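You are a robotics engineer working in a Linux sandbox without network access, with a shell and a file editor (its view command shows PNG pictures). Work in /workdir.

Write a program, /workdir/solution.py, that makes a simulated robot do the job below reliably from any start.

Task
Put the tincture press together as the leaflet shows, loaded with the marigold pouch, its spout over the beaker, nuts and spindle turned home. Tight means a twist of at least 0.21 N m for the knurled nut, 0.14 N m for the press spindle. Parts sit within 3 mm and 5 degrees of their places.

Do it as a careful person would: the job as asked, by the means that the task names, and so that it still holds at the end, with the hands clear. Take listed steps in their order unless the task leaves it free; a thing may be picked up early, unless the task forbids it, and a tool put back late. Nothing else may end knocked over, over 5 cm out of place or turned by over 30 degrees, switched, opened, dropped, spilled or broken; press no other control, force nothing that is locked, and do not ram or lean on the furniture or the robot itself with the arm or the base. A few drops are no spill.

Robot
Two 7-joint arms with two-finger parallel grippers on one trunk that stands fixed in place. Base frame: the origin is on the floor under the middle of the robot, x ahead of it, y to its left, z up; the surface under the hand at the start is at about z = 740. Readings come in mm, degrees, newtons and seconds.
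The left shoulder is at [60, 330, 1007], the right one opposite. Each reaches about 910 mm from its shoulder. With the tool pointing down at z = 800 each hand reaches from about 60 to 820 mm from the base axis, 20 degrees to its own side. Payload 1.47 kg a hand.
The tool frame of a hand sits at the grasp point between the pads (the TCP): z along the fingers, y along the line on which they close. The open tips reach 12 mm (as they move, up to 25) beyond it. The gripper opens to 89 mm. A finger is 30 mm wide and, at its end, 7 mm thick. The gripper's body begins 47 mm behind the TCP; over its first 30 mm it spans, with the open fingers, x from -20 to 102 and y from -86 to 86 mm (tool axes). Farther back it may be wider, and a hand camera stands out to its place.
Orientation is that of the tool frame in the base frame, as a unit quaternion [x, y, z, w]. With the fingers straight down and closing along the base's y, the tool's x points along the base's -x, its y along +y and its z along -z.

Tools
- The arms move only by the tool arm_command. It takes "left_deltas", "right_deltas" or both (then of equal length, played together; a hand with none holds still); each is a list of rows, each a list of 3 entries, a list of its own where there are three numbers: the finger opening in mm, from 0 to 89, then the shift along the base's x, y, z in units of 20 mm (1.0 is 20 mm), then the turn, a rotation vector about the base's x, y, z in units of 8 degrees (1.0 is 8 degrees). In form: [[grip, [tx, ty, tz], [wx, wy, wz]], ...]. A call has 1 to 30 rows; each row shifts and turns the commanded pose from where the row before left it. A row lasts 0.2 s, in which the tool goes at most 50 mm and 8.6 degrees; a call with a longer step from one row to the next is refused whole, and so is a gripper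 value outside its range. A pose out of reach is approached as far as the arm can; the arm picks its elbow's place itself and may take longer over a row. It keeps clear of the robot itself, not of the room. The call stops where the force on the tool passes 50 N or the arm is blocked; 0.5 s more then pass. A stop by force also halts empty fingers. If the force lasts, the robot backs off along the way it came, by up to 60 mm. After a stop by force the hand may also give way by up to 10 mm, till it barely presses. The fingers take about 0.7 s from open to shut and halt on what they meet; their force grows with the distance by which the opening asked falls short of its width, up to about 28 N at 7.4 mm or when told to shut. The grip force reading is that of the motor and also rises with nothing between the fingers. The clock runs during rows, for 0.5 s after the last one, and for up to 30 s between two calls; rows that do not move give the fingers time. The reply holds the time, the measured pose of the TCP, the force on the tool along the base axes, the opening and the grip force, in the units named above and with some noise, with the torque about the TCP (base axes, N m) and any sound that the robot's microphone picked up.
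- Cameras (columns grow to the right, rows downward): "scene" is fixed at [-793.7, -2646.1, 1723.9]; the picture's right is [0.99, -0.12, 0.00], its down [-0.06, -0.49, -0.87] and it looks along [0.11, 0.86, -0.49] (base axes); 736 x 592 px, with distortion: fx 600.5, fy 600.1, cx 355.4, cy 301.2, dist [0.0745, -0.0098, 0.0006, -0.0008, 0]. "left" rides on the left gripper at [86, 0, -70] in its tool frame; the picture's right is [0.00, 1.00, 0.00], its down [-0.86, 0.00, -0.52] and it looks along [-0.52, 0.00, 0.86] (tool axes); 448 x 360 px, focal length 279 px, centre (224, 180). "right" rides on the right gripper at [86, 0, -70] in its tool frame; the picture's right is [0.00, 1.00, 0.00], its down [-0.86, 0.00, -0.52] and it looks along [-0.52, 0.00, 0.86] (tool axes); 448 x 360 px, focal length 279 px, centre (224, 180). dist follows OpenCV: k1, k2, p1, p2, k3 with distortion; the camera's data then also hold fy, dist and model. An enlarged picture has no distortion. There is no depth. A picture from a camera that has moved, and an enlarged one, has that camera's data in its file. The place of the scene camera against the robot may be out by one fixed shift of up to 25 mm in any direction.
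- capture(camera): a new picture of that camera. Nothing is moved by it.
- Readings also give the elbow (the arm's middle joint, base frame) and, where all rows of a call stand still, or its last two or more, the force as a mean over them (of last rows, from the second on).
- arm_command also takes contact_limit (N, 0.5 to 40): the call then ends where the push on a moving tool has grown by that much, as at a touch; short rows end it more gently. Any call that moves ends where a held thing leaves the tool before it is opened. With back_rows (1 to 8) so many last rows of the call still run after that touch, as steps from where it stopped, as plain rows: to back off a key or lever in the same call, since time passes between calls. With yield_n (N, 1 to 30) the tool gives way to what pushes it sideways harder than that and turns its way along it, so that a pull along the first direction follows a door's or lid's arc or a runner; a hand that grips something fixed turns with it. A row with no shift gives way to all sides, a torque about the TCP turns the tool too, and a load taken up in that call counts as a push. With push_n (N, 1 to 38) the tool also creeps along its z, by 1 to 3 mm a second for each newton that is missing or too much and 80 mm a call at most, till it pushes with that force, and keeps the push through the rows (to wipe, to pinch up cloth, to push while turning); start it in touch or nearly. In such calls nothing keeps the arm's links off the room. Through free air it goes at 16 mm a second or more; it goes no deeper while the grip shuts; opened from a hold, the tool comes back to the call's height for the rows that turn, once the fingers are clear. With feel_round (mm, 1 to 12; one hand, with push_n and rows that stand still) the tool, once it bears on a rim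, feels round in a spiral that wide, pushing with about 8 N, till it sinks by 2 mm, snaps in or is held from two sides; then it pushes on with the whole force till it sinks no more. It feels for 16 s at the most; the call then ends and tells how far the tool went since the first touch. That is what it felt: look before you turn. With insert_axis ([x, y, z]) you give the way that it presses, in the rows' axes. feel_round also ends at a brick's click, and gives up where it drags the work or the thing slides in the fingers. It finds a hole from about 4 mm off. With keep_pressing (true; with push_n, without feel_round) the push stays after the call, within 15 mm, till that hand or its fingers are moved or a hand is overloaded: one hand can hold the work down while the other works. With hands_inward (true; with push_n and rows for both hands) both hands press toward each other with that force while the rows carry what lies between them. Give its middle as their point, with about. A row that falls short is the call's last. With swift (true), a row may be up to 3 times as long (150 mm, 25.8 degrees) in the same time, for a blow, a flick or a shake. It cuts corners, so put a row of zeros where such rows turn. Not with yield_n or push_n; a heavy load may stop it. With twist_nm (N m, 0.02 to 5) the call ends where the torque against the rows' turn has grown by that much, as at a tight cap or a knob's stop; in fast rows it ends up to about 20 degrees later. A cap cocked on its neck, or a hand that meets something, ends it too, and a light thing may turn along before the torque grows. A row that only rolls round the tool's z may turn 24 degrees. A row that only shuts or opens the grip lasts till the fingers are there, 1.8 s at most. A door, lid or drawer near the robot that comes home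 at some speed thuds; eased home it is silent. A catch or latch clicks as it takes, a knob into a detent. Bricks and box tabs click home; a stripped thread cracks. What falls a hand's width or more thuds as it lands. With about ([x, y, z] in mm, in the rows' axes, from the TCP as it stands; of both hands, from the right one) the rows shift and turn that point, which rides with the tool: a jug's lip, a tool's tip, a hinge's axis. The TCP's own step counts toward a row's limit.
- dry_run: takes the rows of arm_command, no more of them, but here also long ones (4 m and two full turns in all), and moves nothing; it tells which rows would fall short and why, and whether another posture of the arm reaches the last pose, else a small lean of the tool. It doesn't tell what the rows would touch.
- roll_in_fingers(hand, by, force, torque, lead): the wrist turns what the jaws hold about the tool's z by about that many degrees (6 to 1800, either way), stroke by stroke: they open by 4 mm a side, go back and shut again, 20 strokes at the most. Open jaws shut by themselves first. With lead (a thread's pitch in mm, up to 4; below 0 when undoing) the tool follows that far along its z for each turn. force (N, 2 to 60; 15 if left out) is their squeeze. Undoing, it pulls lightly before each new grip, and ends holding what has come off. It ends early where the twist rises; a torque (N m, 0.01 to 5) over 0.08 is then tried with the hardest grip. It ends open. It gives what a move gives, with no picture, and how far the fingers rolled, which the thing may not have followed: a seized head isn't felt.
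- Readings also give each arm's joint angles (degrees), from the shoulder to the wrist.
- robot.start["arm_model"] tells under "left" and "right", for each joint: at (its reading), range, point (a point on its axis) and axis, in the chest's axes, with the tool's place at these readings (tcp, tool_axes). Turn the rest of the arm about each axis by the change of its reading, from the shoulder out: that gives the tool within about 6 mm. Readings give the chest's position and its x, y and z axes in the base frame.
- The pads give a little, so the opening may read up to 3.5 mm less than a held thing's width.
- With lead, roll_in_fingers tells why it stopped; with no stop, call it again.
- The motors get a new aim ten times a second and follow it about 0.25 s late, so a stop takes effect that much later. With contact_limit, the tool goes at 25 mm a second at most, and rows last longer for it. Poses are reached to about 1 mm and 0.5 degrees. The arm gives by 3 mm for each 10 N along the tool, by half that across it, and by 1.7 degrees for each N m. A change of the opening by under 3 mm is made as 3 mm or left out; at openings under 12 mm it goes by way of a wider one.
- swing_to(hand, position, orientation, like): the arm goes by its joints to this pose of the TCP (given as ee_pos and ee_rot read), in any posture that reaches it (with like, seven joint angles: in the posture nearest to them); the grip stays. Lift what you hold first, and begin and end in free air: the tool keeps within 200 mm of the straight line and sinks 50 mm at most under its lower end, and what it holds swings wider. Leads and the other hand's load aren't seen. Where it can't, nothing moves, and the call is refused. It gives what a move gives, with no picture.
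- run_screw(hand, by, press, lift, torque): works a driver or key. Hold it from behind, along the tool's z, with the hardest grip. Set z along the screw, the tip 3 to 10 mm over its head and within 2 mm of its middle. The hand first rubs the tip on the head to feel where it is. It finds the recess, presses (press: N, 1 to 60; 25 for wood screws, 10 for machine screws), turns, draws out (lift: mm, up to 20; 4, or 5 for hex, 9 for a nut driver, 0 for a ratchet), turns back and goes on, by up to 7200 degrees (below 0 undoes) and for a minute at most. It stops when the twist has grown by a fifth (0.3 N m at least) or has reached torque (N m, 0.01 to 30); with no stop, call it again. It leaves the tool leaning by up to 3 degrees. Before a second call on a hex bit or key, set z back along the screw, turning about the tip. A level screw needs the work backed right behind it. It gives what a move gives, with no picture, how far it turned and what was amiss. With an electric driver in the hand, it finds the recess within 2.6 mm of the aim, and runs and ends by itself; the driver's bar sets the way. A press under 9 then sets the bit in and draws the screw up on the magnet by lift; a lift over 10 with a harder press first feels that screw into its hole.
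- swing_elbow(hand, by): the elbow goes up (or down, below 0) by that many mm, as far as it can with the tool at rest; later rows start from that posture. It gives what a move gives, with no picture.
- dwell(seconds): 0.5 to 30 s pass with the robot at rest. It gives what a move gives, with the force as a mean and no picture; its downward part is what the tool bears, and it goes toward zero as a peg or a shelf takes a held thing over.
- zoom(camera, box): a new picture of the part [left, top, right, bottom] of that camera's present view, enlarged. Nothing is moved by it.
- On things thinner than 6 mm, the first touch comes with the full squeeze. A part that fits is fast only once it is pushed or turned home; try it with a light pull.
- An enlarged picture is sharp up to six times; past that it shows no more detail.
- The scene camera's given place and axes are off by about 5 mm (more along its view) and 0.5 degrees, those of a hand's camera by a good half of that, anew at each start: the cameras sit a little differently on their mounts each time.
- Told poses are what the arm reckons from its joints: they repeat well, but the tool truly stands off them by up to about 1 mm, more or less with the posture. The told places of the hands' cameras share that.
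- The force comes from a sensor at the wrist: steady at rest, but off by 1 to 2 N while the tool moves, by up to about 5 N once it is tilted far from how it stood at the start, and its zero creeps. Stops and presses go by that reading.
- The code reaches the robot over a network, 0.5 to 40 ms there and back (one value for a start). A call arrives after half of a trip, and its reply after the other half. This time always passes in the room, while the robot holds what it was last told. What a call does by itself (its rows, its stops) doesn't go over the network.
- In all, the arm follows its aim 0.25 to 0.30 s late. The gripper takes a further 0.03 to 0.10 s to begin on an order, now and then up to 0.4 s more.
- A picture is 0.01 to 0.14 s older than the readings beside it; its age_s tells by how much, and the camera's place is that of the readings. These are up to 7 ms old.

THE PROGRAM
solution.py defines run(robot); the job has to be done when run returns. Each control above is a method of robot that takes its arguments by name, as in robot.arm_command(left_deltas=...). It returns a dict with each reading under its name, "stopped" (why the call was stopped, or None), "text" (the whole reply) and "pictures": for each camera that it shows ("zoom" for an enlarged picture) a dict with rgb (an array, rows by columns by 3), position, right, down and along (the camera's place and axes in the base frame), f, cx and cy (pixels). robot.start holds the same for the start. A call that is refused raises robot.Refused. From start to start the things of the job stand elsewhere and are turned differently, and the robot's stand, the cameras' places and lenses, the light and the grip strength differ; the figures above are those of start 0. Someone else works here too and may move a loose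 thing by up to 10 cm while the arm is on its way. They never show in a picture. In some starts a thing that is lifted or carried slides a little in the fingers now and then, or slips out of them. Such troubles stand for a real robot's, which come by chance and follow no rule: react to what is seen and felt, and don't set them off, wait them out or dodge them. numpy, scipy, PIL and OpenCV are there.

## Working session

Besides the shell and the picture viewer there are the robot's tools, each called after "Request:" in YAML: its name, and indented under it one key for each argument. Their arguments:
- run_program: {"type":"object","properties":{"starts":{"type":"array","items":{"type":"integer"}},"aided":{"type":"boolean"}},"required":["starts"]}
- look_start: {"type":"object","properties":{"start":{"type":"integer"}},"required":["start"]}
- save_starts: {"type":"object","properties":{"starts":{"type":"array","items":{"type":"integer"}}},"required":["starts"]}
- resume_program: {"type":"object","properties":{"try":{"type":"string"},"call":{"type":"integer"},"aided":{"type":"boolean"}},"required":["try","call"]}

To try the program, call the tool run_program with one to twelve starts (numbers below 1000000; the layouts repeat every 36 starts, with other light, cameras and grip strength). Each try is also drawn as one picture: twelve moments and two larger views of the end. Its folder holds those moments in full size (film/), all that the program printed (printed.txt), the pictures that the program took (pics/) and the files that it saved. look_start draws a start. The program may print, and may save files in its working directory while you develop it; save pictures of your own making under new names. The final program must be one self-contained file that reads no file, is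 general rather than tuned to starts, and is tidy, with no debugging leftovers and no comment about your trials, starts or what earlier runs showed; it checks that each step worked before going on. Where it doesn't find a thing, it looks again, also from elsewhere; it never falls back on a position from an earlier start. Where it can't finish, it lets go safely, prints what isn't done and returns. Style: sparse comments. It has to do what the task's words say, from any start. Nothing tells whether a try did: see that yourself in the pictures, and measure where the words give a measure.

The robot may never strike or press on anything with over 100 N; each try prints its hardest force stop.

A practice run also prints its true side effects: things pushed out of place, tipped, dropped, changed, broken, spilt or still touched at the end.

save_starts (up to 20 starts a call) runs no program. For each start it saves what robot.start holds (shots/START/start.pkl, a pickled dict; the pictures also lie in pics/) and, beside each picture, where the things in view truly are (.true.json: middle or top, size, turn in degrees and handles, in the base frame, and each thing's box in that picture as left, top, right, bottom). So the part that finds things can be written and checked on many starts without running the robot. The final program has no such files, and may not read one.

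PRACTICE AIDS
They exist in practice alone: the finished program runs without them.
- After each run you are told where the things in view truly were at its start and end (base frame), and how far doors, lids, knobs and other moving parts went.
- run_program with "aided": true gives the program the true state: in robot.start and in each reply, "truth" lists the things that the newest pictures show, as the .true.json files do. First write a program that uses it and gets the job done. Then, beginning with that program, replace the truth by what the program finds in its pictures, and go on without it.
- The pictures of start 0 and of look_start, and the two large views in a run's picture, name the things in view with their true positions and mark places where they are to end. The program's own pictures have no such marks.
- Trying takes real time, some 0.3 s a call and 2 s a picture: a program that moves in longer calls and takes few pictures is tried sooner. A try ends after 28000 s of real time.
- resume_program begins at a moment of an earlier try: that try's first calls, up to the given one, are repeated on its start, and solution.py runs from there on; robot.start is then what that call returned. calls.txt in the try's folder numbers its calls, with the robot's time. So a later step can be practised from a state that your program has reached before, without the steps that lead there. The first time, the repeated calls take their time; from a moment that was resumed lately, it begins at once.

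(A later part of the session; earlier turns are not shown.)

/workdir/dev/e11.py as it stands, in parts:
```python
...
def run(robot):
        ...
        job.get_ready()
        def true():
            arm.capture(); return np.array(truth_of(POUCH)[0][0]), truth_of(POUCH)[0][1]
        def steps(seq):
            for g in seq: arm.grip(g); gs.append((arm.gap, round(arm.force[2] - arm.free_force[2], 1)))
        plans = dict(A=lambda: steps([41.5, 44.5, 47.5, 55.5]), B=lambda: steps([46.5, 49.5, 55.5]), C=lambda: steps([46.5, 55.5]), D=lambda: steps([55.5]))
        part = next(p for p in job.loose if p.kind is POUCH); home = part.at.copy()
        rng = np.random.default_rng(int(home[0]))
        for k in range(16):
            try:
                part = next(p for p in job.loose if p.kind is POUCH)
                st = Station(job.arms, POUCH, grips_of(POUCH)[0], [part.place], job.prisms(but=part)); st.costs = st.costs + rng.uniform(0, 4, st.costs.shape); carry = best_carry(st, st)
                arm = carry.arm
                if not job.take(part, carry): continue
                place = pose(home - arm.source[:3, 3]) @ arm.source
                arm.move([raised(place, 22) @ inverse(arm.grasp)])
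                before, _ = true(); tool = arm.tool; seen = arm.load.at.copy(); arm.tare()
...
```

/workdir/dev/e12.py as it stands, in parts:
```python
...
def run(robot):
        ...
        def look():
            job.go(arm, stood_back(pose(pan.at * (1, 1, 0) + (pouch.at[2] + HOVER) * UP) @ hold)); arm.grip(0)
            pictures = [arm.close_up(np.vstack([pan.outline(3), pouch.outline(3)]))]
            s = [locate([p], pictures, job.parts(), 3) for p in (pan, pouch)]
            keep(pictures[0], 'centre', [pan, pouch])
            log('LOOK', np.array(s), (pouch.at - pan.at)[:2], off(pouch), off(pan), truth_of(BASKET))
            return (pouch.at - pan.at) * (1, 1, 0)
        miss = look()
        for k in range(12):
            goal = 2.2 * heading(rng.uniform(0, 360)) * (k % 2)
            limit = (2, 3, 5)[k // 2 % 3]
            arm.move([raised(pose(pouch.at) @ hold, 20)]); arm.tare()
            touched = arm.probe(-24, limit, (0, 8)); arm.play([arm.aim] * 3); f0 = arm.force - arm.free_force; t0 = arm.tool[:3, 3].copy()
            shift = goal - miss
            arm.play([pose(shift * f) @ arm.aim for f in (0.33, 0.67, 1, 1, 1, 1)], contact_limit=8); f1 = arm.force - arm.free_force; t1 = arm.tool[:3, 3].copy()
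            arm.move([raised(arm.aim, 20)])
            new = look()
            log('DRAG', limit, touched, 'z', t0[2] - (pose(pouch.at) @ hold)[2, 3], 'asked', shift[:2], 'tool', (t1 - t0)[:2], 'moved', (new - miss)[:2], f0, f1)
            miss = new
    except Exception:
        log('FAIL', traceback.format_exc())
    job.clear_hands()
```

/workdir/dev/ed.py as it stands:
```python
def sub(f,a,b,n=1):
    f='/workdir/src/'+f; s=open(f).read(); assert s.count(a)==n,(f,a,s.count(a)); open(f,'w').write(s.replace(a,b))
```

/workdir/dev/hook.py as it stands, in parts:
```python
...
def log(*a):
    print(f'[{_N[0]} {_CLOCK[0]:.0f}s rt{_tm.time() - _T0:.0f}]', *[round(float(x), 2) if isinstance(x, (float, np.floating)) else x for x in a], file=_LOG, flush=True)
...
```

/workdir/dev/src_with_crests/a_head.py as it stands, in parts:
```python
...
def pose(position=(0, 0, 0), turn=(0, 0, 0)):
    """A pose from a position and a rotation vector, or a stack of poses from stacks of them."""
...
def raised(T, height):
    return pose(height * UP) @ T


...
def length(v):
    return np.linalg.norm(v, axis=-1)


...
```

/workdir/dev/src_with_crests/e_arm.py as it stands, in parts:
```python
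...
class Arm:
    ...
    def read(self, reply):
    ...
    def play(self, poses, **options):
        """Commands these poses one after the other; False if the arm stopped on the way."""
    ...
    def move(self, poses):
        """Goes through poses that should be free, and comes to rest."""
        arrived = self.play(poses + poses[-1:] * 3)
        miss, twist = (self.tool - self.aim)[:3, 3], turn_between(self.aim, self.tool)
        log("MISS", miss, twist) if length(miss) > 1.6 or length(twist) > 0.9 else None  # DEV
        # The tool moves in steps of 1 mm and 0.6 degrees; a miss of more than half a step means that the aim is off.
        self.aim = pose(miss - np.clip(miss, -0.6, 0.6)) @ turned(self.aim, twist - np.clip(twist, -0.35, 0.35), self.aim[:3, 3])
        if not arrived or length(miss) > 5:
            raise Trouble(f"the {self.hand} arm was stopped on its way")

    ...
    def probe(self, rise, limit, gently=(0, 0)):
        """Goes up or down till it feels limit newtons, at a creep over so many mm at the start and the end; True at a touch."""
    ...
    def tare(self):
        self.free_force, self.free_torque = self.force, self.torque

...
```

```bash
cd /workdir/runs && for d in 046*; do echo $d; grep -E "TROUBLE|FAIL|STOP|HOLD|Error|Trouble" $d/log.txt | cut -c1-200; grep -E "DRAG" $d/log.txt | cut -d']' -f2- | cut -c1-200; grep LOOK $d/log.txt | head -4 | cut -d']' -f2- | sed 's/yaw [-0-9.]* //g' | cut -c1-200; done
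```

```text
046_start42
[293 328s rt331] HOLD left 16.65 [-50.07   5.     0.  ]
 DRAG 2 True z -0.65 asked [-4.07 -0.82] tool [-5.  -1.5] moved [-0.1  -0.07] [-0.48  0.35  0.32] [-0.3  0.3  0.2]
 DRAG 2 True z -0.55 asked [-2.15 -1.98] tool [-2.  -1.2] moved [-0.   -0.01] [-0.11  0.23  0.4 ] [-0.25  0.28  0.09]
 DRAG 3 True z -0.45 asked [-3.97 -0.74] tool [-3.7 -0.2] moved [ 0.03 -0.06] [-0.27  0.17  0.65] [-0.23  0.2   0.18]
 DRAG 3 True z -0.75 asked [-4.68 -2.77] tool [-4.8 -2.5] moved [-0.35 -0.37] [-0.2  -0.02  0.55] [-0.19  0.05  0.21]
 DRAG 5 True z -0.55 asked [-3.64 -0.31] tool [-3.9 -0.2] moved [-0.33  0.34] [-0.28  0.03  0.51] [-0.21  0.22  0.2 ]
 DRAG 5 True z -0.55 asked [-1.56  0.68] tool [-1.9  1.3] moved [0.54 0.11] [-0.17  0.35  0.51] [-0.26  0.27  0.17]
 DRAG 2 True z -0.75 asked [-3.86 -0.76] tool [-3.9 -0.7] moved [-0.18 -0.23] [-0.25  0.14  0.68] [-0.21  0.18  0.18]
 DRAG 2 True z -0.55 asked [-5.82 -0.04] tool [-5.7  0.3] moved [ 0.08 -0.07] [-0.35  0.23  0.53] [-0.26  0.14  0.1 ]
 DRAG 3 True z -0.75 asked [-3.76 -0.45] tool [-3.8 -0.1] moved [-0.6   0.07] [-0.42  0.16  0.28] [-0.23  0.1   0.07]
 DRAG 3 True z -0.75 asked [-1.53 -2.  ] tool [-1.1 -2. ] moved [ 0.05 -0.14] [-0.06  0.13  0.56] [-0.22  0.22  0.21]
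 DRAG 5 True z -0.65 asked [-3.21 -0.39] tool [-3.6 -0.2] moved [-0.17  0.05] [-0.26  0.17  0.49] [-0.31  0.24  0.11]
 DRAG 5 True z -0.75 asked [-4.4  -2.17] tool [-4.  -1.6] moved [ 0.43 -0.21] [-0.25  0.21  0.69] [-0.25  0.24  0.21]
 LOOK [0.84 0.8 ] [4.07 0.82] ERR [ 1.6 -1.2  0.7] tilt 0/0.0 true [562. -29. 814.] ERR [ 2.2 -1.   0.5] tilt 0/0.0 true [557.3 -30.  798. ] [([560.0, -30.0, 833.0], 0)]
 LOOK [0.83 0.8 ] [3.98 0.74] ERR [ 1.4 -1.   0.7] tilt 0/0.0 true [562. -29. 814.] ERR [ 2.2 -0.8  0.5] tilt 0/0.0 true [557.3 -30.  798. ] [([560.0, -30.0, 833.0], 0)]
 LOOK [0.84 0.79] [3.97 0.74] ERR [ 1.6 -1.2  0.7] tilt 0/0.0 true [562. -29. 814.] ERR [ 2.3 -0.9  0.5] tilt 0/0.0 true [557.3 -30.  798. ] [([560.0, -30.0, 833.0], 0)]
 LOOK [0.83 0.8 ] [4.   0.68] ERR [ 1.3 -0.1  0.7] tilt 0/0.0 true [562. -30. 814.] ERR [ 2.  -0.8  0.5] tilt 0/0.0 true [557.3 -30.  798. ] [([560.0, -30.0, 833.0], 0)]
046_start43
[318 380s rt370] HOLD right 22.09 [ 0.01 15.    0.  ]
 DRAG 2 True z 0.54 asked [-1.38  0.48] tool [-1.3  0.6] moved [ 0.1  -0.01] [-0.53 -0.22  0.36] [-0.54 -0.22  0.22]
 DRAG 2 True z 0.64 asked [0.38 1.66] tool [0.  1.3] moved [-0.    0.03] [-0.82 -0.41  0.52] [-0.53 -0.3   0.24]
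 DRAG 3 True z 0.64 asked [-1.48  0.46] tool [-1.8 -0.2] moved [0.06 0.02] [-0.28 -0.03  0.78] [-0.17 -0.2   0.29]
 DRAG 3 True z 0.64 asked [-2.14  2.55] tool [-2.1  2.7] moved [0.01 0.03] [-0.53 -0.12  0.48] [-0.35  0.   -0.02]
 DRAG 5 True z 0.44 asked [-1.56  0.4 ] tool [-1.8  0.9] moved [0.05 0.07] [-0.64 -0.11  0.39] [-0.47 -0.14  0.07]
 DRAG 5 True z 0.64 asked [0.57 0.6 ] tool [0.1 0. ] moved [0.04 0.02] [-0.26 -0.15  0.36] [-0.25 -0.07  0.08]
 DRAG 2 True z 0.64 asked [-1.65  0.32] tool [-1.4  0.8] moved [-0.    0.03] [-0.34 -0.18  0.58] [-0.39  0.02  0.35]
 DRAG 2 True z 0.64 asked [0.19 1.49] tool [0.  1.5] moved [-0.02  0.01] [-0.33  0.3   0.25] [-0.33  0.25  0.17]
 DRAG 3 True z 0.54 asked [-1.64  0.27] tool [-1.5  0.7] moved [0.08 0.11] [-0.24  0.18  0.57] [-0.42 -0.22  0.33]
 DRAG 3 True z 0.74 asked [-3.56 -1.03] tool [-3.5 -1.3] moved [-0.04 -0.07] [-0.16 -0.12  0.67] [-0.41 -0.04  0.22]
 DRAG 5 True z 0.54 asked [-1.68  0.24] tool [-2.2 -0.1] moved [0.06 0.05] [-0.69 -0.17  0.58] [-0.76 -0.18  0.24]
 DRAG 5 True z 0.54 asked [-2.75  2.14] tool [-2.9  1.7] moved [-0.24  0.26] [-0.31 -0.05  0.49] [-0.4  -0.35  0.12]
 LOOK [0.87 0.78] [ 1.38 -0.48] ERR [-0.5  0.1 -0.9] tilt 0/0.0 true [710. -30. 814.] ERR [ 0.8  0.6 -0. ] tilt 0/0.0 true [707.3 -30.  798. ] [([709.0, -29.0, 833.0], 0)]
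 LOOK [0.86 0.78] [ 1.48 -0.49] ERR [-0.1  0.1 -0.9] tilt 0/0.0 true [710. -30. 814.] ERR [ 1.1  0.6 -0. ] tilt 0/0.0 true [707.3 -30.  798. ] [([709.0, -29.0, 833.0], 0)]
 LOOK [0.86 0.78] [ 1.48 -0.46] ERR [ 0.   0.1 -0.9] tilt 0/0.0 true [710. -30. 814.] ERR [ 1.3  0.5 -0. ] tilt 0/0.0 true [707.3 -30.  798. ] [([709.0, -29.0, 833.0], 0)]
 LOOK [0.87 0.78] [ 1.54 -0.43] ERR [ 0.1  0.1 -0.9] tilt 0/0.0 true [710. -30. 814.] ERR [ 1.2  0.6 -0. ] tilt 0/0.0 true [707.3 -30.  798. ] [([709.0, -29.0, 833.0], 0)]
046_start44
[287 329s rt319] HOLD left 15.88 [-49.68   5.     0.  ]
 DRAG 2 True z -0.26 asked [-2.42 -0.64] tool [-2.5 -0.7] moved [0.09 0.1 ] [-0.54  0.38  0.37] [-0.28  0.44 -0.01]
 DRAG 2 True z -0.36 asked [-0.96 -2.3 ] tool [-1.3 -2.4] moved [-0.46 -0.09] [-0.39  0.35  0.5 ] [-0.3   0.13  0.18]
 DRAG 3 True z -0.36 asked [-2.06 -0.65] tool [-2.2 -0.6] moved [ 0.16 -0.05] [-0.42  0.41  0.63] [-0.22  0.2   0.26]
 DRAG 3 True z -0.46 asked [-4.16 -1.63] tool [-4.6 -1.3] moved [ 0.19 -0.05] [-0.47  0.38  0.54] [-0.25  0.28  0.02]
 DRAG 5 True z -0.16 asked [-2.41 -0.55] tool [-2.4 -0.3] moved [ 0. -0.] [-0.43  0.15  0.45] [-0.5   0.15  0.21]
 DRAG 5 True z -0.56 asked [-4.54 -1.09] tool [-4.9 -1. ] moved [0.01 0.08] [-0.17  0.2   0.58] [-0.37  0.44  0.27]
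 DRAG 2 True z -0.46 asked [-2.42 -0.64] tool [-2.5 -1. ] moved [-0.49  0.13] [-0.42  0.3   0.84] [-0.46  0.29  0.1 ]
 DRAG 2 True z -0.36 asked [-1.43 -2.91] tool [-0.9 -2.9] moved [ 0.15 -0.3 ] [-0.17  0.03  0.67] [-0.09  0.07  0.39]
 DRAG 3 True z -0.36 asked [-2.08 -0.47] tool [-2.4 -0.1] moved [ 0.11 -0.14] [-0.22  0.23  0.38] [-0.25  0.21  0.08]
 DRAG 3 True z -0.26 asked [-0.23 -1.31] tool [-0.5 -2. ] moved [ 0.1  -0.15] [-0.49  0.21  0.49] [-0.57  0.21  0.32]
 DRAG 5 True z -0.56 asked [-2.3  -0.17] tool [-2.4  0. ] moved [-0.1  0.2] [-0.35  0.25  0.5 ] [-0.41  0.38  0.2 ]
 DRAG 5 True z -0.26 asked [-0.71  1.25] tool [-0.7  1.2] moved [ 0.16 -0.13] [-0.41 -0.09  0.52] [-0.44  0.    0.17]
 LOOK [0.83 0.81] [2.42 0.64] ERR [1.5 0.2 0.4] tilt 0/0.0 true [659. 121. 814.] ERR [ 1.8 -0.4  0.8] tilt 0/0.0 true [656.3 121.  798. ] [([659.0, 121.0, 833.0], 0)]
 LOOK [0.83 0.79] [2.51 0.74] ERR [1.6 0.3 0.4] tilt 0/0.0 true [659. 121. 814.] ERR [ 1.8 -0.4  0.8] tilt 0/0.0 true [656.3 121.  798. ] [([659.0, 121.0, 833.0], 0)]
 LOOK [0.84 0.8 ] [2.06 0.65] ERR [0.4 0.4 0.4] tilt 0/0.0 true [660. 121. 814.] ERR [ 2.  -0.2  0.8] tilt 0/0.0 true [656.3 121.  798. ] [([659.0, 121.0, 833.0], 0)]
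 LOOK [0.84 0.79] [2.22 0.6 ] ERR [0.4 0.3 0.4] tilt 0/0.0 true [660. 121. 814.] ERR [ 1.9 -0.3  0.8] tilt 0/0.0 true [656.3 121.  798. ] [([659.0, 121.0, 833.0], 0)]
046_start46
[271 306s rt294] STOP stopped in row 10 (left hand): the held thing left the tool; the commanded pose is now the measured one
[271 306s rt294] TROUBLE Lost('the marigold pouch slipped from the fingers') [array([819.4, 183.4, 840.1]), array([ 339.8, -410.4, 1129.7])] [([819.0, 184.0, 761.0], 0)]
[350 360s rt344] TROUBLE Lost('the marigold pouch is not where it was') [array([814.3, 183.2, 794.8]), array([ 339.6, -409.8, 1129.8])] [([825.0, 264.0, 761.0], 0)]
[431 420s rt399] STOP stopped in row 10 (left hand): the held thing left the tool; the commanded pose is now the measured one
[431 420s rt399] TROUBLE Lost('the marigold pouch slipped from the fingers') [array([820.5, 263.9, 837.8]), array([ 339.9, -410. , 1129.9])] [([825.0, 260.0, 761.0], 0)]
[528 497s rt477] HOLD left 23.03 [-0.32 25.    0.  ]
 DRAG 2 True z -0.45 asked [-2.02 -0.95] tool [-1.3 -0.8] moved [-0.02  0.01] [-0.37  0.25  0.6 ] [-0.42  0.24  0.17]
 DRAG 2 True z -0.25 asked [-0.14  0.21] tool [0. 0.] moved [ 0.04 -0.06] [-0.46  0.13  0.57] [-0.39  0.14  0.41]
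 DRAG 3 True z -0.35 asked [-2.05 -0.9 ] tool [-1.3 -0.8] moved [ 0.1  -0.02] [-0.4   0.19  0.7 ] [-0.39  0.14  0.33]
 DRAG 3 True z -0.45 asked [-2.74  1.24] tool [-2.3  1.3] moved [ 0.   -0.03] [-0.28  0.33  0.74] [-0.31  0.25  0.34]
 DRAG 5 True z -0.35 asked [-2.15 -0.85] tool [-2.  -0.8] moved [ 0.12 -0.05] [-0.22  0.08  0.58] [-0.33  0.15  0.13]
 DRAG 5 True z -0.25 asked [-0.08 -0.53] tool [-0.1 -0.8] moved [ 0.12 -0.09] [-0.65  0.16  0.43] [-0.49  0.23  0.14]
 DRAG 2 True z -0.35 asked [-2.39 -0.71] tool [-2.5 -0.7] moved [-0.05  0.02] [-0.35  0.05  0.54] [-0.44  0.08  0.17]
 DRAG 2 True z -0.45 asked [-0.5   0.48] tool [ 0.  -0.1] moved [ 0.04 -0.05] [-0.38  0.11  0.54] [-0.33  0.07  0.36]
 DRAG 3 True z -0.45 asked [-2.38 -0.68] tool [-2.2 -0.5] moved [0.03 0.09] [-0.39  0.16  0.61] [-0.37  0.17  0.1 ]
 DRAG 3 True z -0.25 asked [-4.25 -1.96] tool [-4.1 -2.5] moved [-0.08 -0.13] [-0.42  0.23  0.59] [-0.42  0.21  0.05]
 DRAG 5 True z -0.35 asked [-2.32 -0.64] tool [-2.4 -0.8] moved [-0.06 -0.18] [-0.18  0.15  0.65] [-0.38  0.05  0.02]
 DRAG 5 True z -0.35 asked [-3.28  1.49] tool [-3.2  1.7] moved [ 0.04 -0.03] [-0.26 -0.02  0.68] [-0.37  0.09  0.14]
 LOOK [0.84 0.8 ] [2.02 0.95] ERR [-0.2 -1.4  0.5] tilt 0/0.0 true [710.  21. 814.] ERR [ 1.5 -1.3  0.6] tilt 0/0.0 true [706.3  20.  798. ] [([708.0, 19.0, 833.0], 0)]
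 LOOK [0.84 0.8 ] [2.   0.96] ERR [-0.  -0.1  0.5] tilt 0/0.0 true [710.  20. 814.] ERR [ 1.7 -1.1  0.6] tilt 0/0.0 true [706.3  20.  798. ] [([708.0, 19.0, 833.0], 0)]
 LOOK [0.84 0.8 ] [2.05 0.9 ] ERR [-0.1 -0.4  0.5] tilt 0/0.0 true [710.  20. 814.] ERR [ 1.5 -1.3  0.6] tilt 0/0.0 true [706.3  20.  798. ] [([708.0, 19.0, 833.0], 0)]
 LOOK [0.84 0.8 ] [2.15 0.88] ERR [ 0.  -0.4  0.5] tilt 0/0.0 true [710.  20. 814.] ERR [ 1.6 -1.3  0.6] tilt 0/0.0 true [706.3  20.  798. ] [([708.0, 19.0, 833.0], 0)]
046_start47
[298 344s rt330] HOLD right 20.74 [49.75  5.    0.  ]
[302 352s rt336] FAIL Traceback (most recent call last):
    raise Trouble(f"the {self.hand} arm was stopped on its way")
<run_path>.Trouble: the right arm was stopped on its way
046_start48
[213 220s rt209] STOP stopped in row 11 (left hand): the held thing left the tool; the commanded pose is now the measured one
[213 220s rt209] TROUBLE Lost('the drain plate slipped from the fingers') [array([534. , 224.4, 992.4]), array([ 340.6, -410.6, 1129.6])] [([537.0, 240.0, 746.0], 0)]
[385 398s rt389] HOLD right 14.63 [50.04  5.    0.  ]
 DRAG 2 True z -0.21 asked [-2.01  0.62] tool [-2.1  0.3] moved [-0.33 -0.56] [-0.44 -0.05  0.35] [-0.38 -0.13  0.42]
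 DRAG 2 True z -0.41 asked [0.39 0.45] tool [0.  0.1] moved [-0.08  0.04] [-0.3  -0.33  0.67] [-0.29 -0.29  0.52]
 DRAG 3 True z -0.11 asked [-1.6   1.14] tool [-2.   1.2] moved [-0.04  0.02] [-0.34 -0.35  0.49] [-0.22 -0.47  0.24]
 DRAG 3 True z -0.21 asked [-2.97 -0.56] tool [-2.8 -0.8] moved [-0.09 -0.01] [-0.23 -0.22  0.53] [-0.19 -0.15  0.3 ]
 DRAG 5 True z -0.21 asked [-1.47  1.14] tool [-1.1  1.3] moved [-0.03 -0.05] [-0.49 -0.33  0.66] [-0.38 -0.35  0.48]
 DRAG 5 True z -0.01 asked [-0.38  3.12] tool [-0.3  2.7] moved [-0.    0.08] [-0.49 -0.18  0.39] [-0.26 -0.2   0.17]
 DRAG 2 True z 0.09 asked [-1.44  1.11] tool [-1.4  0.8] moved [0.06 0.06] [-0.32 -0.52  0.49] [-0.32 -0.48  0.17]
 DRAG 2 True z -0.11 asked [-0.97  3.19] tool [-1.2  3.6] moved [ 0.12 -0.02] [-0.08 -0.2   0.45] [-0.19 -0.28  0.2 ]
 DRAG 3 True z -0.11 asked [-1.61  1.08] tool [-1.2  1.1] moved [-0.13  0.05] [-0.59 -0.31  0.89] [-0.48 -0.25  0.49]
 DRAG 3 True z -0.21 asked [-1.48 -1.18] tool [-0.9 -0.8] moved [-0.09 -0.12] [-0.22 -0.34  0.49] [-0.29 -0.36  0.31]
 DRAG 5 True z -0.11 asked [-1.4   1.14] tool [-1.8  0.9] moved [0.09 0.01] [-0.35 -0.55  0.92] [-0.2  -0.4   0.53]
 DRAG 5 True z -0.01 asked [-3.22  2.49] tool [-3.1  2.6] moved [-0.06  0.01] [-0.4  -0.37  0.5 ] [-0.08 -0.4   0.11]
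 LOOK [0.83 0.78] [ 2.01 -0.62] ERR [ 0.   0.7 -0.2] tilt 0/0.0 true [510.  69. 814.] ERR [ 0.7  0.3 -0.6] tilt 0/0.0 true [507.3  70.  798. ] [([508.0, 70.0, 833.0], 0)]
 LOOK [0.82 0.78] [ 1.68 -1.18] ERR [-0.6  0.4 -0.2] tilt 0/0.0 true [510.  69. 814.] ERR [ 0.4  0.6 -0.6] tilt 0/0.0 true [507.3  70.  798. ] [([508.0, 70.0, 833.0], 0)]
 LOOK [0.83 0.77] [ 1.6  -1.14] ERR [-0.6  0.4 -0.2] tilt 0/0.0 true [510.  69. 814.] ERR [ 0.5  0.5 -0.6] tilt 0/0.0 true [507.3  70.  798. ] [([508.0, 70.0, 833.0], 0)]
 LOOK [0.83 0.78] [ 1.56 -1.13] ERR [-0.5  0.2 -0.2] tilt 0/0.0 true [510.  69. 814.] ERR [ 0.6  0.4 -0.6] tilt 0/0.0 true [507.3  70.  798. ] [([508.0, 70.0, 833.0], 0)]
```

```bash
cd /workdir/runs && tail -32 046_start47/log.txt | cut -c1-260; tail -12 046_start47/calls.txt | cut -c1-400
```

```text
[261 296s rt281] PLAN marigold pouch direct 24.95 left 46.5 [-80.  15.   0.] [-50.06  15.     0.  ] [675.82 164.53 740.  ] [658.71 -80.01 837.07] 0.0 0.0
[266 300s rt284] frame 0.6 [-0.21 -0.44  0.    0.    0.   -0.19]
[269 302s rt286] seat 0.72 [ 0.44 -0.04 -0.26  0.    0.   -0.  ] [658.94 -80.5  836.81] 0.0 ERR [ 0.9 -0.5  0.8] yaw 7.0 tilt 0/0.0 true [658. -80. 802.]
[275 312s rt292] hover marigold pouch 0.57 [-0.31 -0.28  0.  ] ERR [0.5 0.2 0. ] yaw -159.0 tilt 0/0.0 true [675. 164. 740.]
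[278 316s rt295] low 0.64 [-0.48 -0.    0.  ] ERR [0.  0.2 0. ] yaw -159.0 tilt 0/0.0 true [675. 164. 740.]
[279 318s rt296] grip 46.4 27.7 [0.25 0.31 0.11] grasp [ 0.26  0.   -0.16] y -0.2
[281 320s rt299] load marigold pouch 0.6 0.6 0.53 [-0.22 -0.44 -0.04 -0.01 -0.03  0.  ] ERR [-0.2 -0.2  0.1] yaw -159.0 tilt 0/0.2 true [675. 164. 785.]
[284 324s rt303] frame 0.62 [-0.09  0.39  0.    0.    0.    0.09]
[285 324s rt304] load marigold pouch 0.62 0.64 0.62 [0.01 0.44 0.01 0.03 0.03 0.  ] ERR [-0.2  0.2  0.4] yaw -130.0 tilt 0/0.4 true [627. -42. 970.]
[289 330s rt310] load marigold pouch 0.64 0.64 0.55 [ 0.01  0.02 -0.01 -0.    0.02  0.  ] ERR [0.6 0.8 0.6] yaw -130.0 tilt 0/0.3 true [658. -81. 889.]
[291 333s rt313]   entry (0, 0) [-0.01 -0.2  -0.04  0.01  0.42  0.01] ERR [-0.2  0.4  0.8] yaw -130.0 tilt 0/0.4 true [659. -81. 869.]
[292 338s rt320]   down -0.14 True [0.31 0.02 1.66] [ 0.24 -0.62]
[298 344s rt330] LEFT marigold pouch 0.82 [-1.54 -2.27  0.    0.    0.    0.  ] ERR [0.2 0.2 0.8] yaw -127.0 tilt 0/0.0 true [656. -81. 814.]
[298 344s rt330] HOLD right 20.74 [49.75  5.    0.  ]
[302 352s rt336] MISS [ 4.73 -1.6  13.95] [-0.53 -1.94  0.01]
[302 352s rt336] FAIL Traceback (most recent call last):
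  File "solution.py", line 1936, in run
    miss = look()
  File "solution.py", line 1930, in look
    job.go(arm, stood_back(pose(pan.at * (1, 1, 0) + (pouch.at[2] + HOVER) * UP) @ hold)); arm.grip(0)
    ~~~~~~^^^^^^^^^^^^^^^^^^^^^^^^^^^^^^^^^^^^^^^^^^^^^^^^^^^^^^^^^^^^^^^^^^^^^^^^^^^^^^^
  File "solution.py", line 1223, in go
    self.travel(arm, goal)
    ~~~~~~~~~~~^^^^^^^^^^^
  File "solution.py", line 1210, in travel
    arm.move(path)
    ~~~~~~~~^^^^^^
  File "solution.py", line 915, in move
    raise Trouble(f"the {self.hand} arm was stopped on its way")
<run_path>.Trouble: the right arm was stopped on its way

[307 361s rt351] MISS [ -4.3   1.8 -13.4] [1.35 0.89 0.94]
296 342.1 s arm_command
297 343.7 s arm_command
298 343.7 s zoom
299 343.8 s dry_run
300 348.1 s arm_command
301 348.2 s dry_run
302 351.9 s arm_command
303 353.2 s arm_command
304 355.9 s arm_command
305 358.0 s arm_command
306 358.0 s dry_run
307 361.4 s arm_command
```

```bash
cd /workdir/runs && ls 046_start47 | grep -v '^k[0-9]' ; ls 046_start47/film | tail -5; cat 046_start47/printed.txt | tail; grep -h MISS 04[0-6]*/log.txt | cut -c1-150 | tail -30; grep -c MISS 04[1-6]*/log.txt | grep -v ':0'
```

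```text
calls.txt
film
film.png
log.txt
pics
printed.txt
solution.py
state_5_298.pkl
07_173s.png
08_216s.png
09_255s.png
10_320s.png
11_361s.png
While putting the right hand away: the right arm was stopped on its way.
[397 310s rt330] MISS [ 0.3   0.8  -0.46] [-0.93 -0.29  0.57]
[450 357s rt411] MISS [ 0.6  -1.53 -0.2 ] [0.19 0.04 0.17]
[1256 918s rt982] MISS [ 1.72 -2.25  4.35] [-0.33 -0.95  0.06]
[684 909s rt1640] MISS [-0.36  0.23 -1.79] [-0.  -0.   0.4]
[723 930s rt1843] MISS [ 0.02 -0.01 -1.8 ] [ 0.07 -0.08  0.26]
[302 352s rt336] MISS [ 4.73 -1.6  13.95] [-0.53 -1.94  0.01]
[307 361s rt351] MISS [ -4.3   1.8 -13.4] [1.35 0.89 0.94]
042_start19/log.txt:1
042_start20/log.txt:1
042_start24/log.txt:1
043_start19/log.txt:1
043_start23/log.txt:1
046_start47/log.txt:2
```

```bash
cd /workdir/dev && python - <<'EOF'
from ed import sub
sub('e_arm.py','''        arrived = self.play(poses + poses[-1:] * 3)
''','''        arrived = self.play(poses + poses[-1:] * 3)
        if arrived and length((self.tool - self.aim)[:3, 3]) > 1.6:
            log("LATE", (self.tool - self.aim)[:3, 3], self.joints, self.robot.last["text"])  # DEV
            arrived = self.play([self.aim] * 6)
''')
s=open('e12.py').read()
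a=s.index('            limit = (2'); b=s.index('            arm.move([raised(arm.aim, 20)])')
s=s[:a]+'''            limit = ('d1', 'd2', 'p2', 'p4')[k // 2 % 4]
            arm.move([raised(pose(pouch.at) @ hold, 20)]); arm.tare()
            touched = arm.probe(-24, 2, (0, 8)); opt = {}
            if limit[0] == 'd': arm.play([raised(arm.aim, -int(limit[1]))] * 3)
            else: opt = dict(push_n=int(limit[1])); arm.play([arm.aim] * 5, **opt)
            f0 = arm.force - arm.free_force; t0 = arm.tool[:3, 3].copy()
            shift = goal - miss
            arm.play([pose(shift * f) @ arm.aim for f in (0.33, 0.67, 1, 1, 1, 1)], **opt); f1 = arm.force - arm.free_force; t1 = arm.tool[:3, 3].copy()
'''+s[b:]
s=s.replace('range(12)','range(16)')
open('e12.py','w').write(s)
EOF
cd .. && dev/build.sh dev/e12.py
```

```text
1956 solution.py
```

Request:
run_program:
  starts: [42,43,46,47]
  aided: true

```text
start 42: the program ran to its end; ended at 563 s after 603 calls; force stops 0; side effects: none; picture: runs/047_start42/film.png
truly, at the start (base frame, mm): small beaker middle [369.0, -271.0, 759.0], turned -169.0 degrees; juice pan middle [392.0, 190.0, 750.0], turned 60.0 degrees; drain plate middle [661.0, 109.0, 746.0], turned 9.0 degrees; press basket middle [756.0, 264.0, 771.0], turned 44.0 degrees; marigold pouch middle [590.0, 191.0, 761.0], turned 16.0 degrees; pressing plate middle [327.0, 33.0, 752.0], turned 125.0 degrees; spacer tube middle [588.0, -205.0, 804.0], turned -90.0 degrees; spacer tube middle [588.0, -260.0, 804.0], turned -90.0 degrees; crossbar middle [654.0, -320.0, 752.0], turned -77.0 degrees; handwheel middle [424.0, -400.0, 750.0], turned 26.0 degrees; knurled nut middle [358.0, -155.0, 748.0], turned 94.0 degrees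; knurled nut middle [537.0, -214.0, 748.0], turned 75.0 degrees; press spindle middle [588.0, -330.0, 802.0], turned -90.0 degrees; press base middle [526.0, -30.0, 846.0], turned -90.0 degrees
truly, at the end (base frame, mm): small beaker middle [479.0, -30.0, 773.0], turned -179.0 degrees; juice pan middle [546.0, -31.0, 808.0], turned -90.0 degrees; press basket middle [558.0, -31.0, 833.0], turned 5.0 degrees; marigold pouch middle [426.0, 260.0, 761.0], turned -52.0 degrees; pressing plate middle [327.0, 33.0, 752.0], turned 125.0 degrees; spacer tube middle [588.0, -205.0, 804.0], turned -90.0 degrees; spacer tube middle [588.0, -260.0, 804.0], turned -90.0 degrees; crossbar middle [654.0, -320.0, 752.0], turned -77.0 degrees; handwheel middle [424.0, -400.0, 750.0], turned 26.0 degrees; knurled nut middle [358.0, -155.0, 748.0], turned 94.0 degrees; knurled nut middle [537.0, -214.0, 748.0], turned 75.0 degrees; press spindle middle [588.0, -330.0, 802.0], turned -90.0 degrees

start 43: the program ran to its end; ended at 691 s after 560 calls; force stops 0; side effects: none; picture: runs/047_start43/film.png
truly, at the start (base frame, mm): small beaker middle [485.0, 33.0, 759.0], turned -168.0 degrees; juice pan middle [561.0, 304.0, 750.0], turned 67.0 degrees; drain plate middle [495.0, 107.0, 746.0], turned 96.0 degrees; press basket middle [718.0, 136.0, 771.0], turned -39.0 degrees; marigold pouch middle [757.0, 328.0, 761.0], turned -173.0 degrees; pressing plate middle [814.0, 211.0, 752.0], turned 15.0 degrees; spacer tube middle [738.0, -205.0, 804.0], turned -90.0 degrees; spacer tube middle [738.0, -260.0, 804.0], turned -90.0 degrees; crossbar middle [633.0, -267.0, 752.0], turned 96.0 degrees; handwheel middle [732.0, -473.0, 750.0],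 turned 50.0 degrees; knurled nut middle [793.0, -114.0, 748.0], turned 72.0 degrees; knurled nut middle [475.0, -177.0, 748.0], turned -23.0 degrees; press spindle middle [738.0, -330.0, 802.0], turned -90.0 degrees
truly, at the end (base frame, mm): small beaker middle [630.0, -30.0, 773.0], turned 112.0 degrees; juice pan middle [696.0, -31.0, 808.0], turned -90.0 degrees; drain plate middle [709.0, -31.0, 808.0], turned 127.0 degrees; press basket middle [709.0, -31.0, 833.0], turned 31.0 degrees; marigold pouch middle [711.0, -32.0, 835.0], turned -171.0 degrees; pressing plate middle [814.0, 211.0, 752.0], turned 15.0 degrees; spacer tube middle [738.0, -205.0, 804.0], turned -90.0 degrees; spacer tube middle [738.0, -260.0, 804.0], turned -90.0 degrees; crossbar middle [633.0, -267.0, 752.0], turned 96.0 degrees; handwheel middle [732.0, -473.0, 750.0], turned 50.0 degrees; knurled nut middle [793.0, -114.0, 748.0], turned 72.0 degrees; knurled nut middle [475.0, -177.0, 748.0], turned -23.0 degrees; press spindle middle [738.0, -330.0, 802.0], turned -90.0 degrees

start 46: the program ran to its end; ended at 602 s after 538 calls; force stops 0; side effects: none; picture: runs/047_start46/film.png
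truly, at the start (base frame, mm): small beaker middle [674.0, -144.0, 759.0], turned -48.0 degrees; juice pan middle [607.0, 313.0, 750.0], turned -175.0 degrees; drain plate middle [672.0, 186.0, 746.0], turned -59.0 degrees; press basket middle [717.0, 464.0, 771.0], turned -95.0 degrees; marigold pouch middle [824.0, 184.0, 761.0], turned 8.0 degrees; pressing plate middle [500.0, 46.0, 752.0], turned 142.0 degrees; spacer tube middle [738.0, -155.0, 804.0], turned -90.0 degrees; spacer tube middle [738.0, -210.0, 804.0], turned -90.0 degrees; crossbar middle [849.0, -253.0, 752.0], turned -102.0 degrees; handwheel middle [572.0, -239.0, 750.0], turned -152.0 degrees; knurled nut middle [549.0, 148.0, 748.0], turned -59.0 degrees; knurled nut middle [467.0, -236.0, 748.0], turned 106.0 degrees; press spindle middle [738.0, -280.0, 802.0], turned -90.0 degrees
truly, at the end (base frame, mm): small beaker middle [629.0, 21.0, 773.0], turned -67.0 degrees; juice pan middle [697.0, 20.0, 808.0], turned -90.0 degrees; drain plate middle [709.0, 20.0, 808.0], turned 32.0 degrees; press basket middle [709.0, 19.0, 833.0], turned -165.0 degrees; marigold pouch middle [710.0, 19.0, 835.0], turned -41.0 degrees; pressing plate middle [500.0, 46.0, 752.0], turned 142.0 degrees; spacer tube middle [738.0, -155.0, 804.0], turned -90.0 degrees; spacer tube middle [738.0, -210.0, 804.0], turned -90.0 degrees; crossbar middle [849.0, -253.0, 752.0], turned -102.0 degrees; handwheel middle [572.0, -239.0, 750.0], turned -152.0 degrees; knurled nut middle [549.0, 148.0, 748.0], turned -59.0 degrees; knurled nut middle [467.0, -236.0, 748.0], turned 106.0 degrees; press spindle middle [738.0, -280.0, 802.0], turned -90.0 degrees

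start 47: the program ran to its end; ended at 819 s after 801 calls; force stops 0; side effects: none; picture: runs/047_start47/film.png
truly, at the start (base frame, mm): small beaker middle [755.0, -285.0, 759.0], turned -120.0 degrees; juice pan middle [518.0, 147.0, 750.0], turned -176.0 degrees; drain plate middle [486.0, 18.0, 746.0], turned 158.0 degrees; press basket middle [782.0, 345.0, 771.0], turned 57.0 degrees; marigold pouch middle [675.0, 164.0, 761.0], turned -159.0 degrees; pressing plate middle [767.0, -127.0, 752.0], turned 114.0 degrees; spacer tube middle [688.0, -255.0, 804.0], turned -90.0 degrees; spacer tube middle [688.0, -310.0, 804.0], turned -90.0 degrees; crossbar middle [615.0, -392.0, 752.0], turned 94.0 degrees; handwheel middle [489.0, -352.0, 750.0], turned 36.0 degrees; knurled nut middle [459.0, -226.0, 748.0], turned -18.0 degrees; knurled nut middle [878.0, -250.0, 748.0], turned -156.0 degrees; press spindle middle [688.0, -380.0, 802.0], turned -90.0 degrees; press base middle [626.0, -80.0, 846.0], turned -90.0 degrees
truly, at the end (base frame, mm): small beaker middle [578.0, -79.0, 773.0], turned -116.0 degrees; juice pan middle [646.0, -80.0, 808.0], turned -90.0 degrees; drain plate middle [658.0, -79.0, 808.0], turned -175.0 degrees; press basket middle [658.0, -79.0, 833.0], turned 7.0 degrees; marigold pouch middle [659.0, -79.0, 835.0], turned -126.0 degrees; pressing plate middle [767.0, -127.0, 752.0], turned 114.0 degrees; spacer tube middle [688.0, -255.0, 804.0], turned -90.0 degrees; spacer tube middle [688.0, -310.0, 804.0], turned -90.0 degrees; crossbar middle [615.0, -392.0, 752.0], turned 94.0 degrees; handwheel middle [489.0, -352.0, 750.0], turned 36.0 degrees; knurled nut middle [459.0, -226.0, 748.0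], turned -18.0 degrees; knurled nut middle [878.0, -250.0, 748.0], turned -156.0 degrees; press spindle middle [688.0, -380.0, 802.0], turned -90.0 degrees
```

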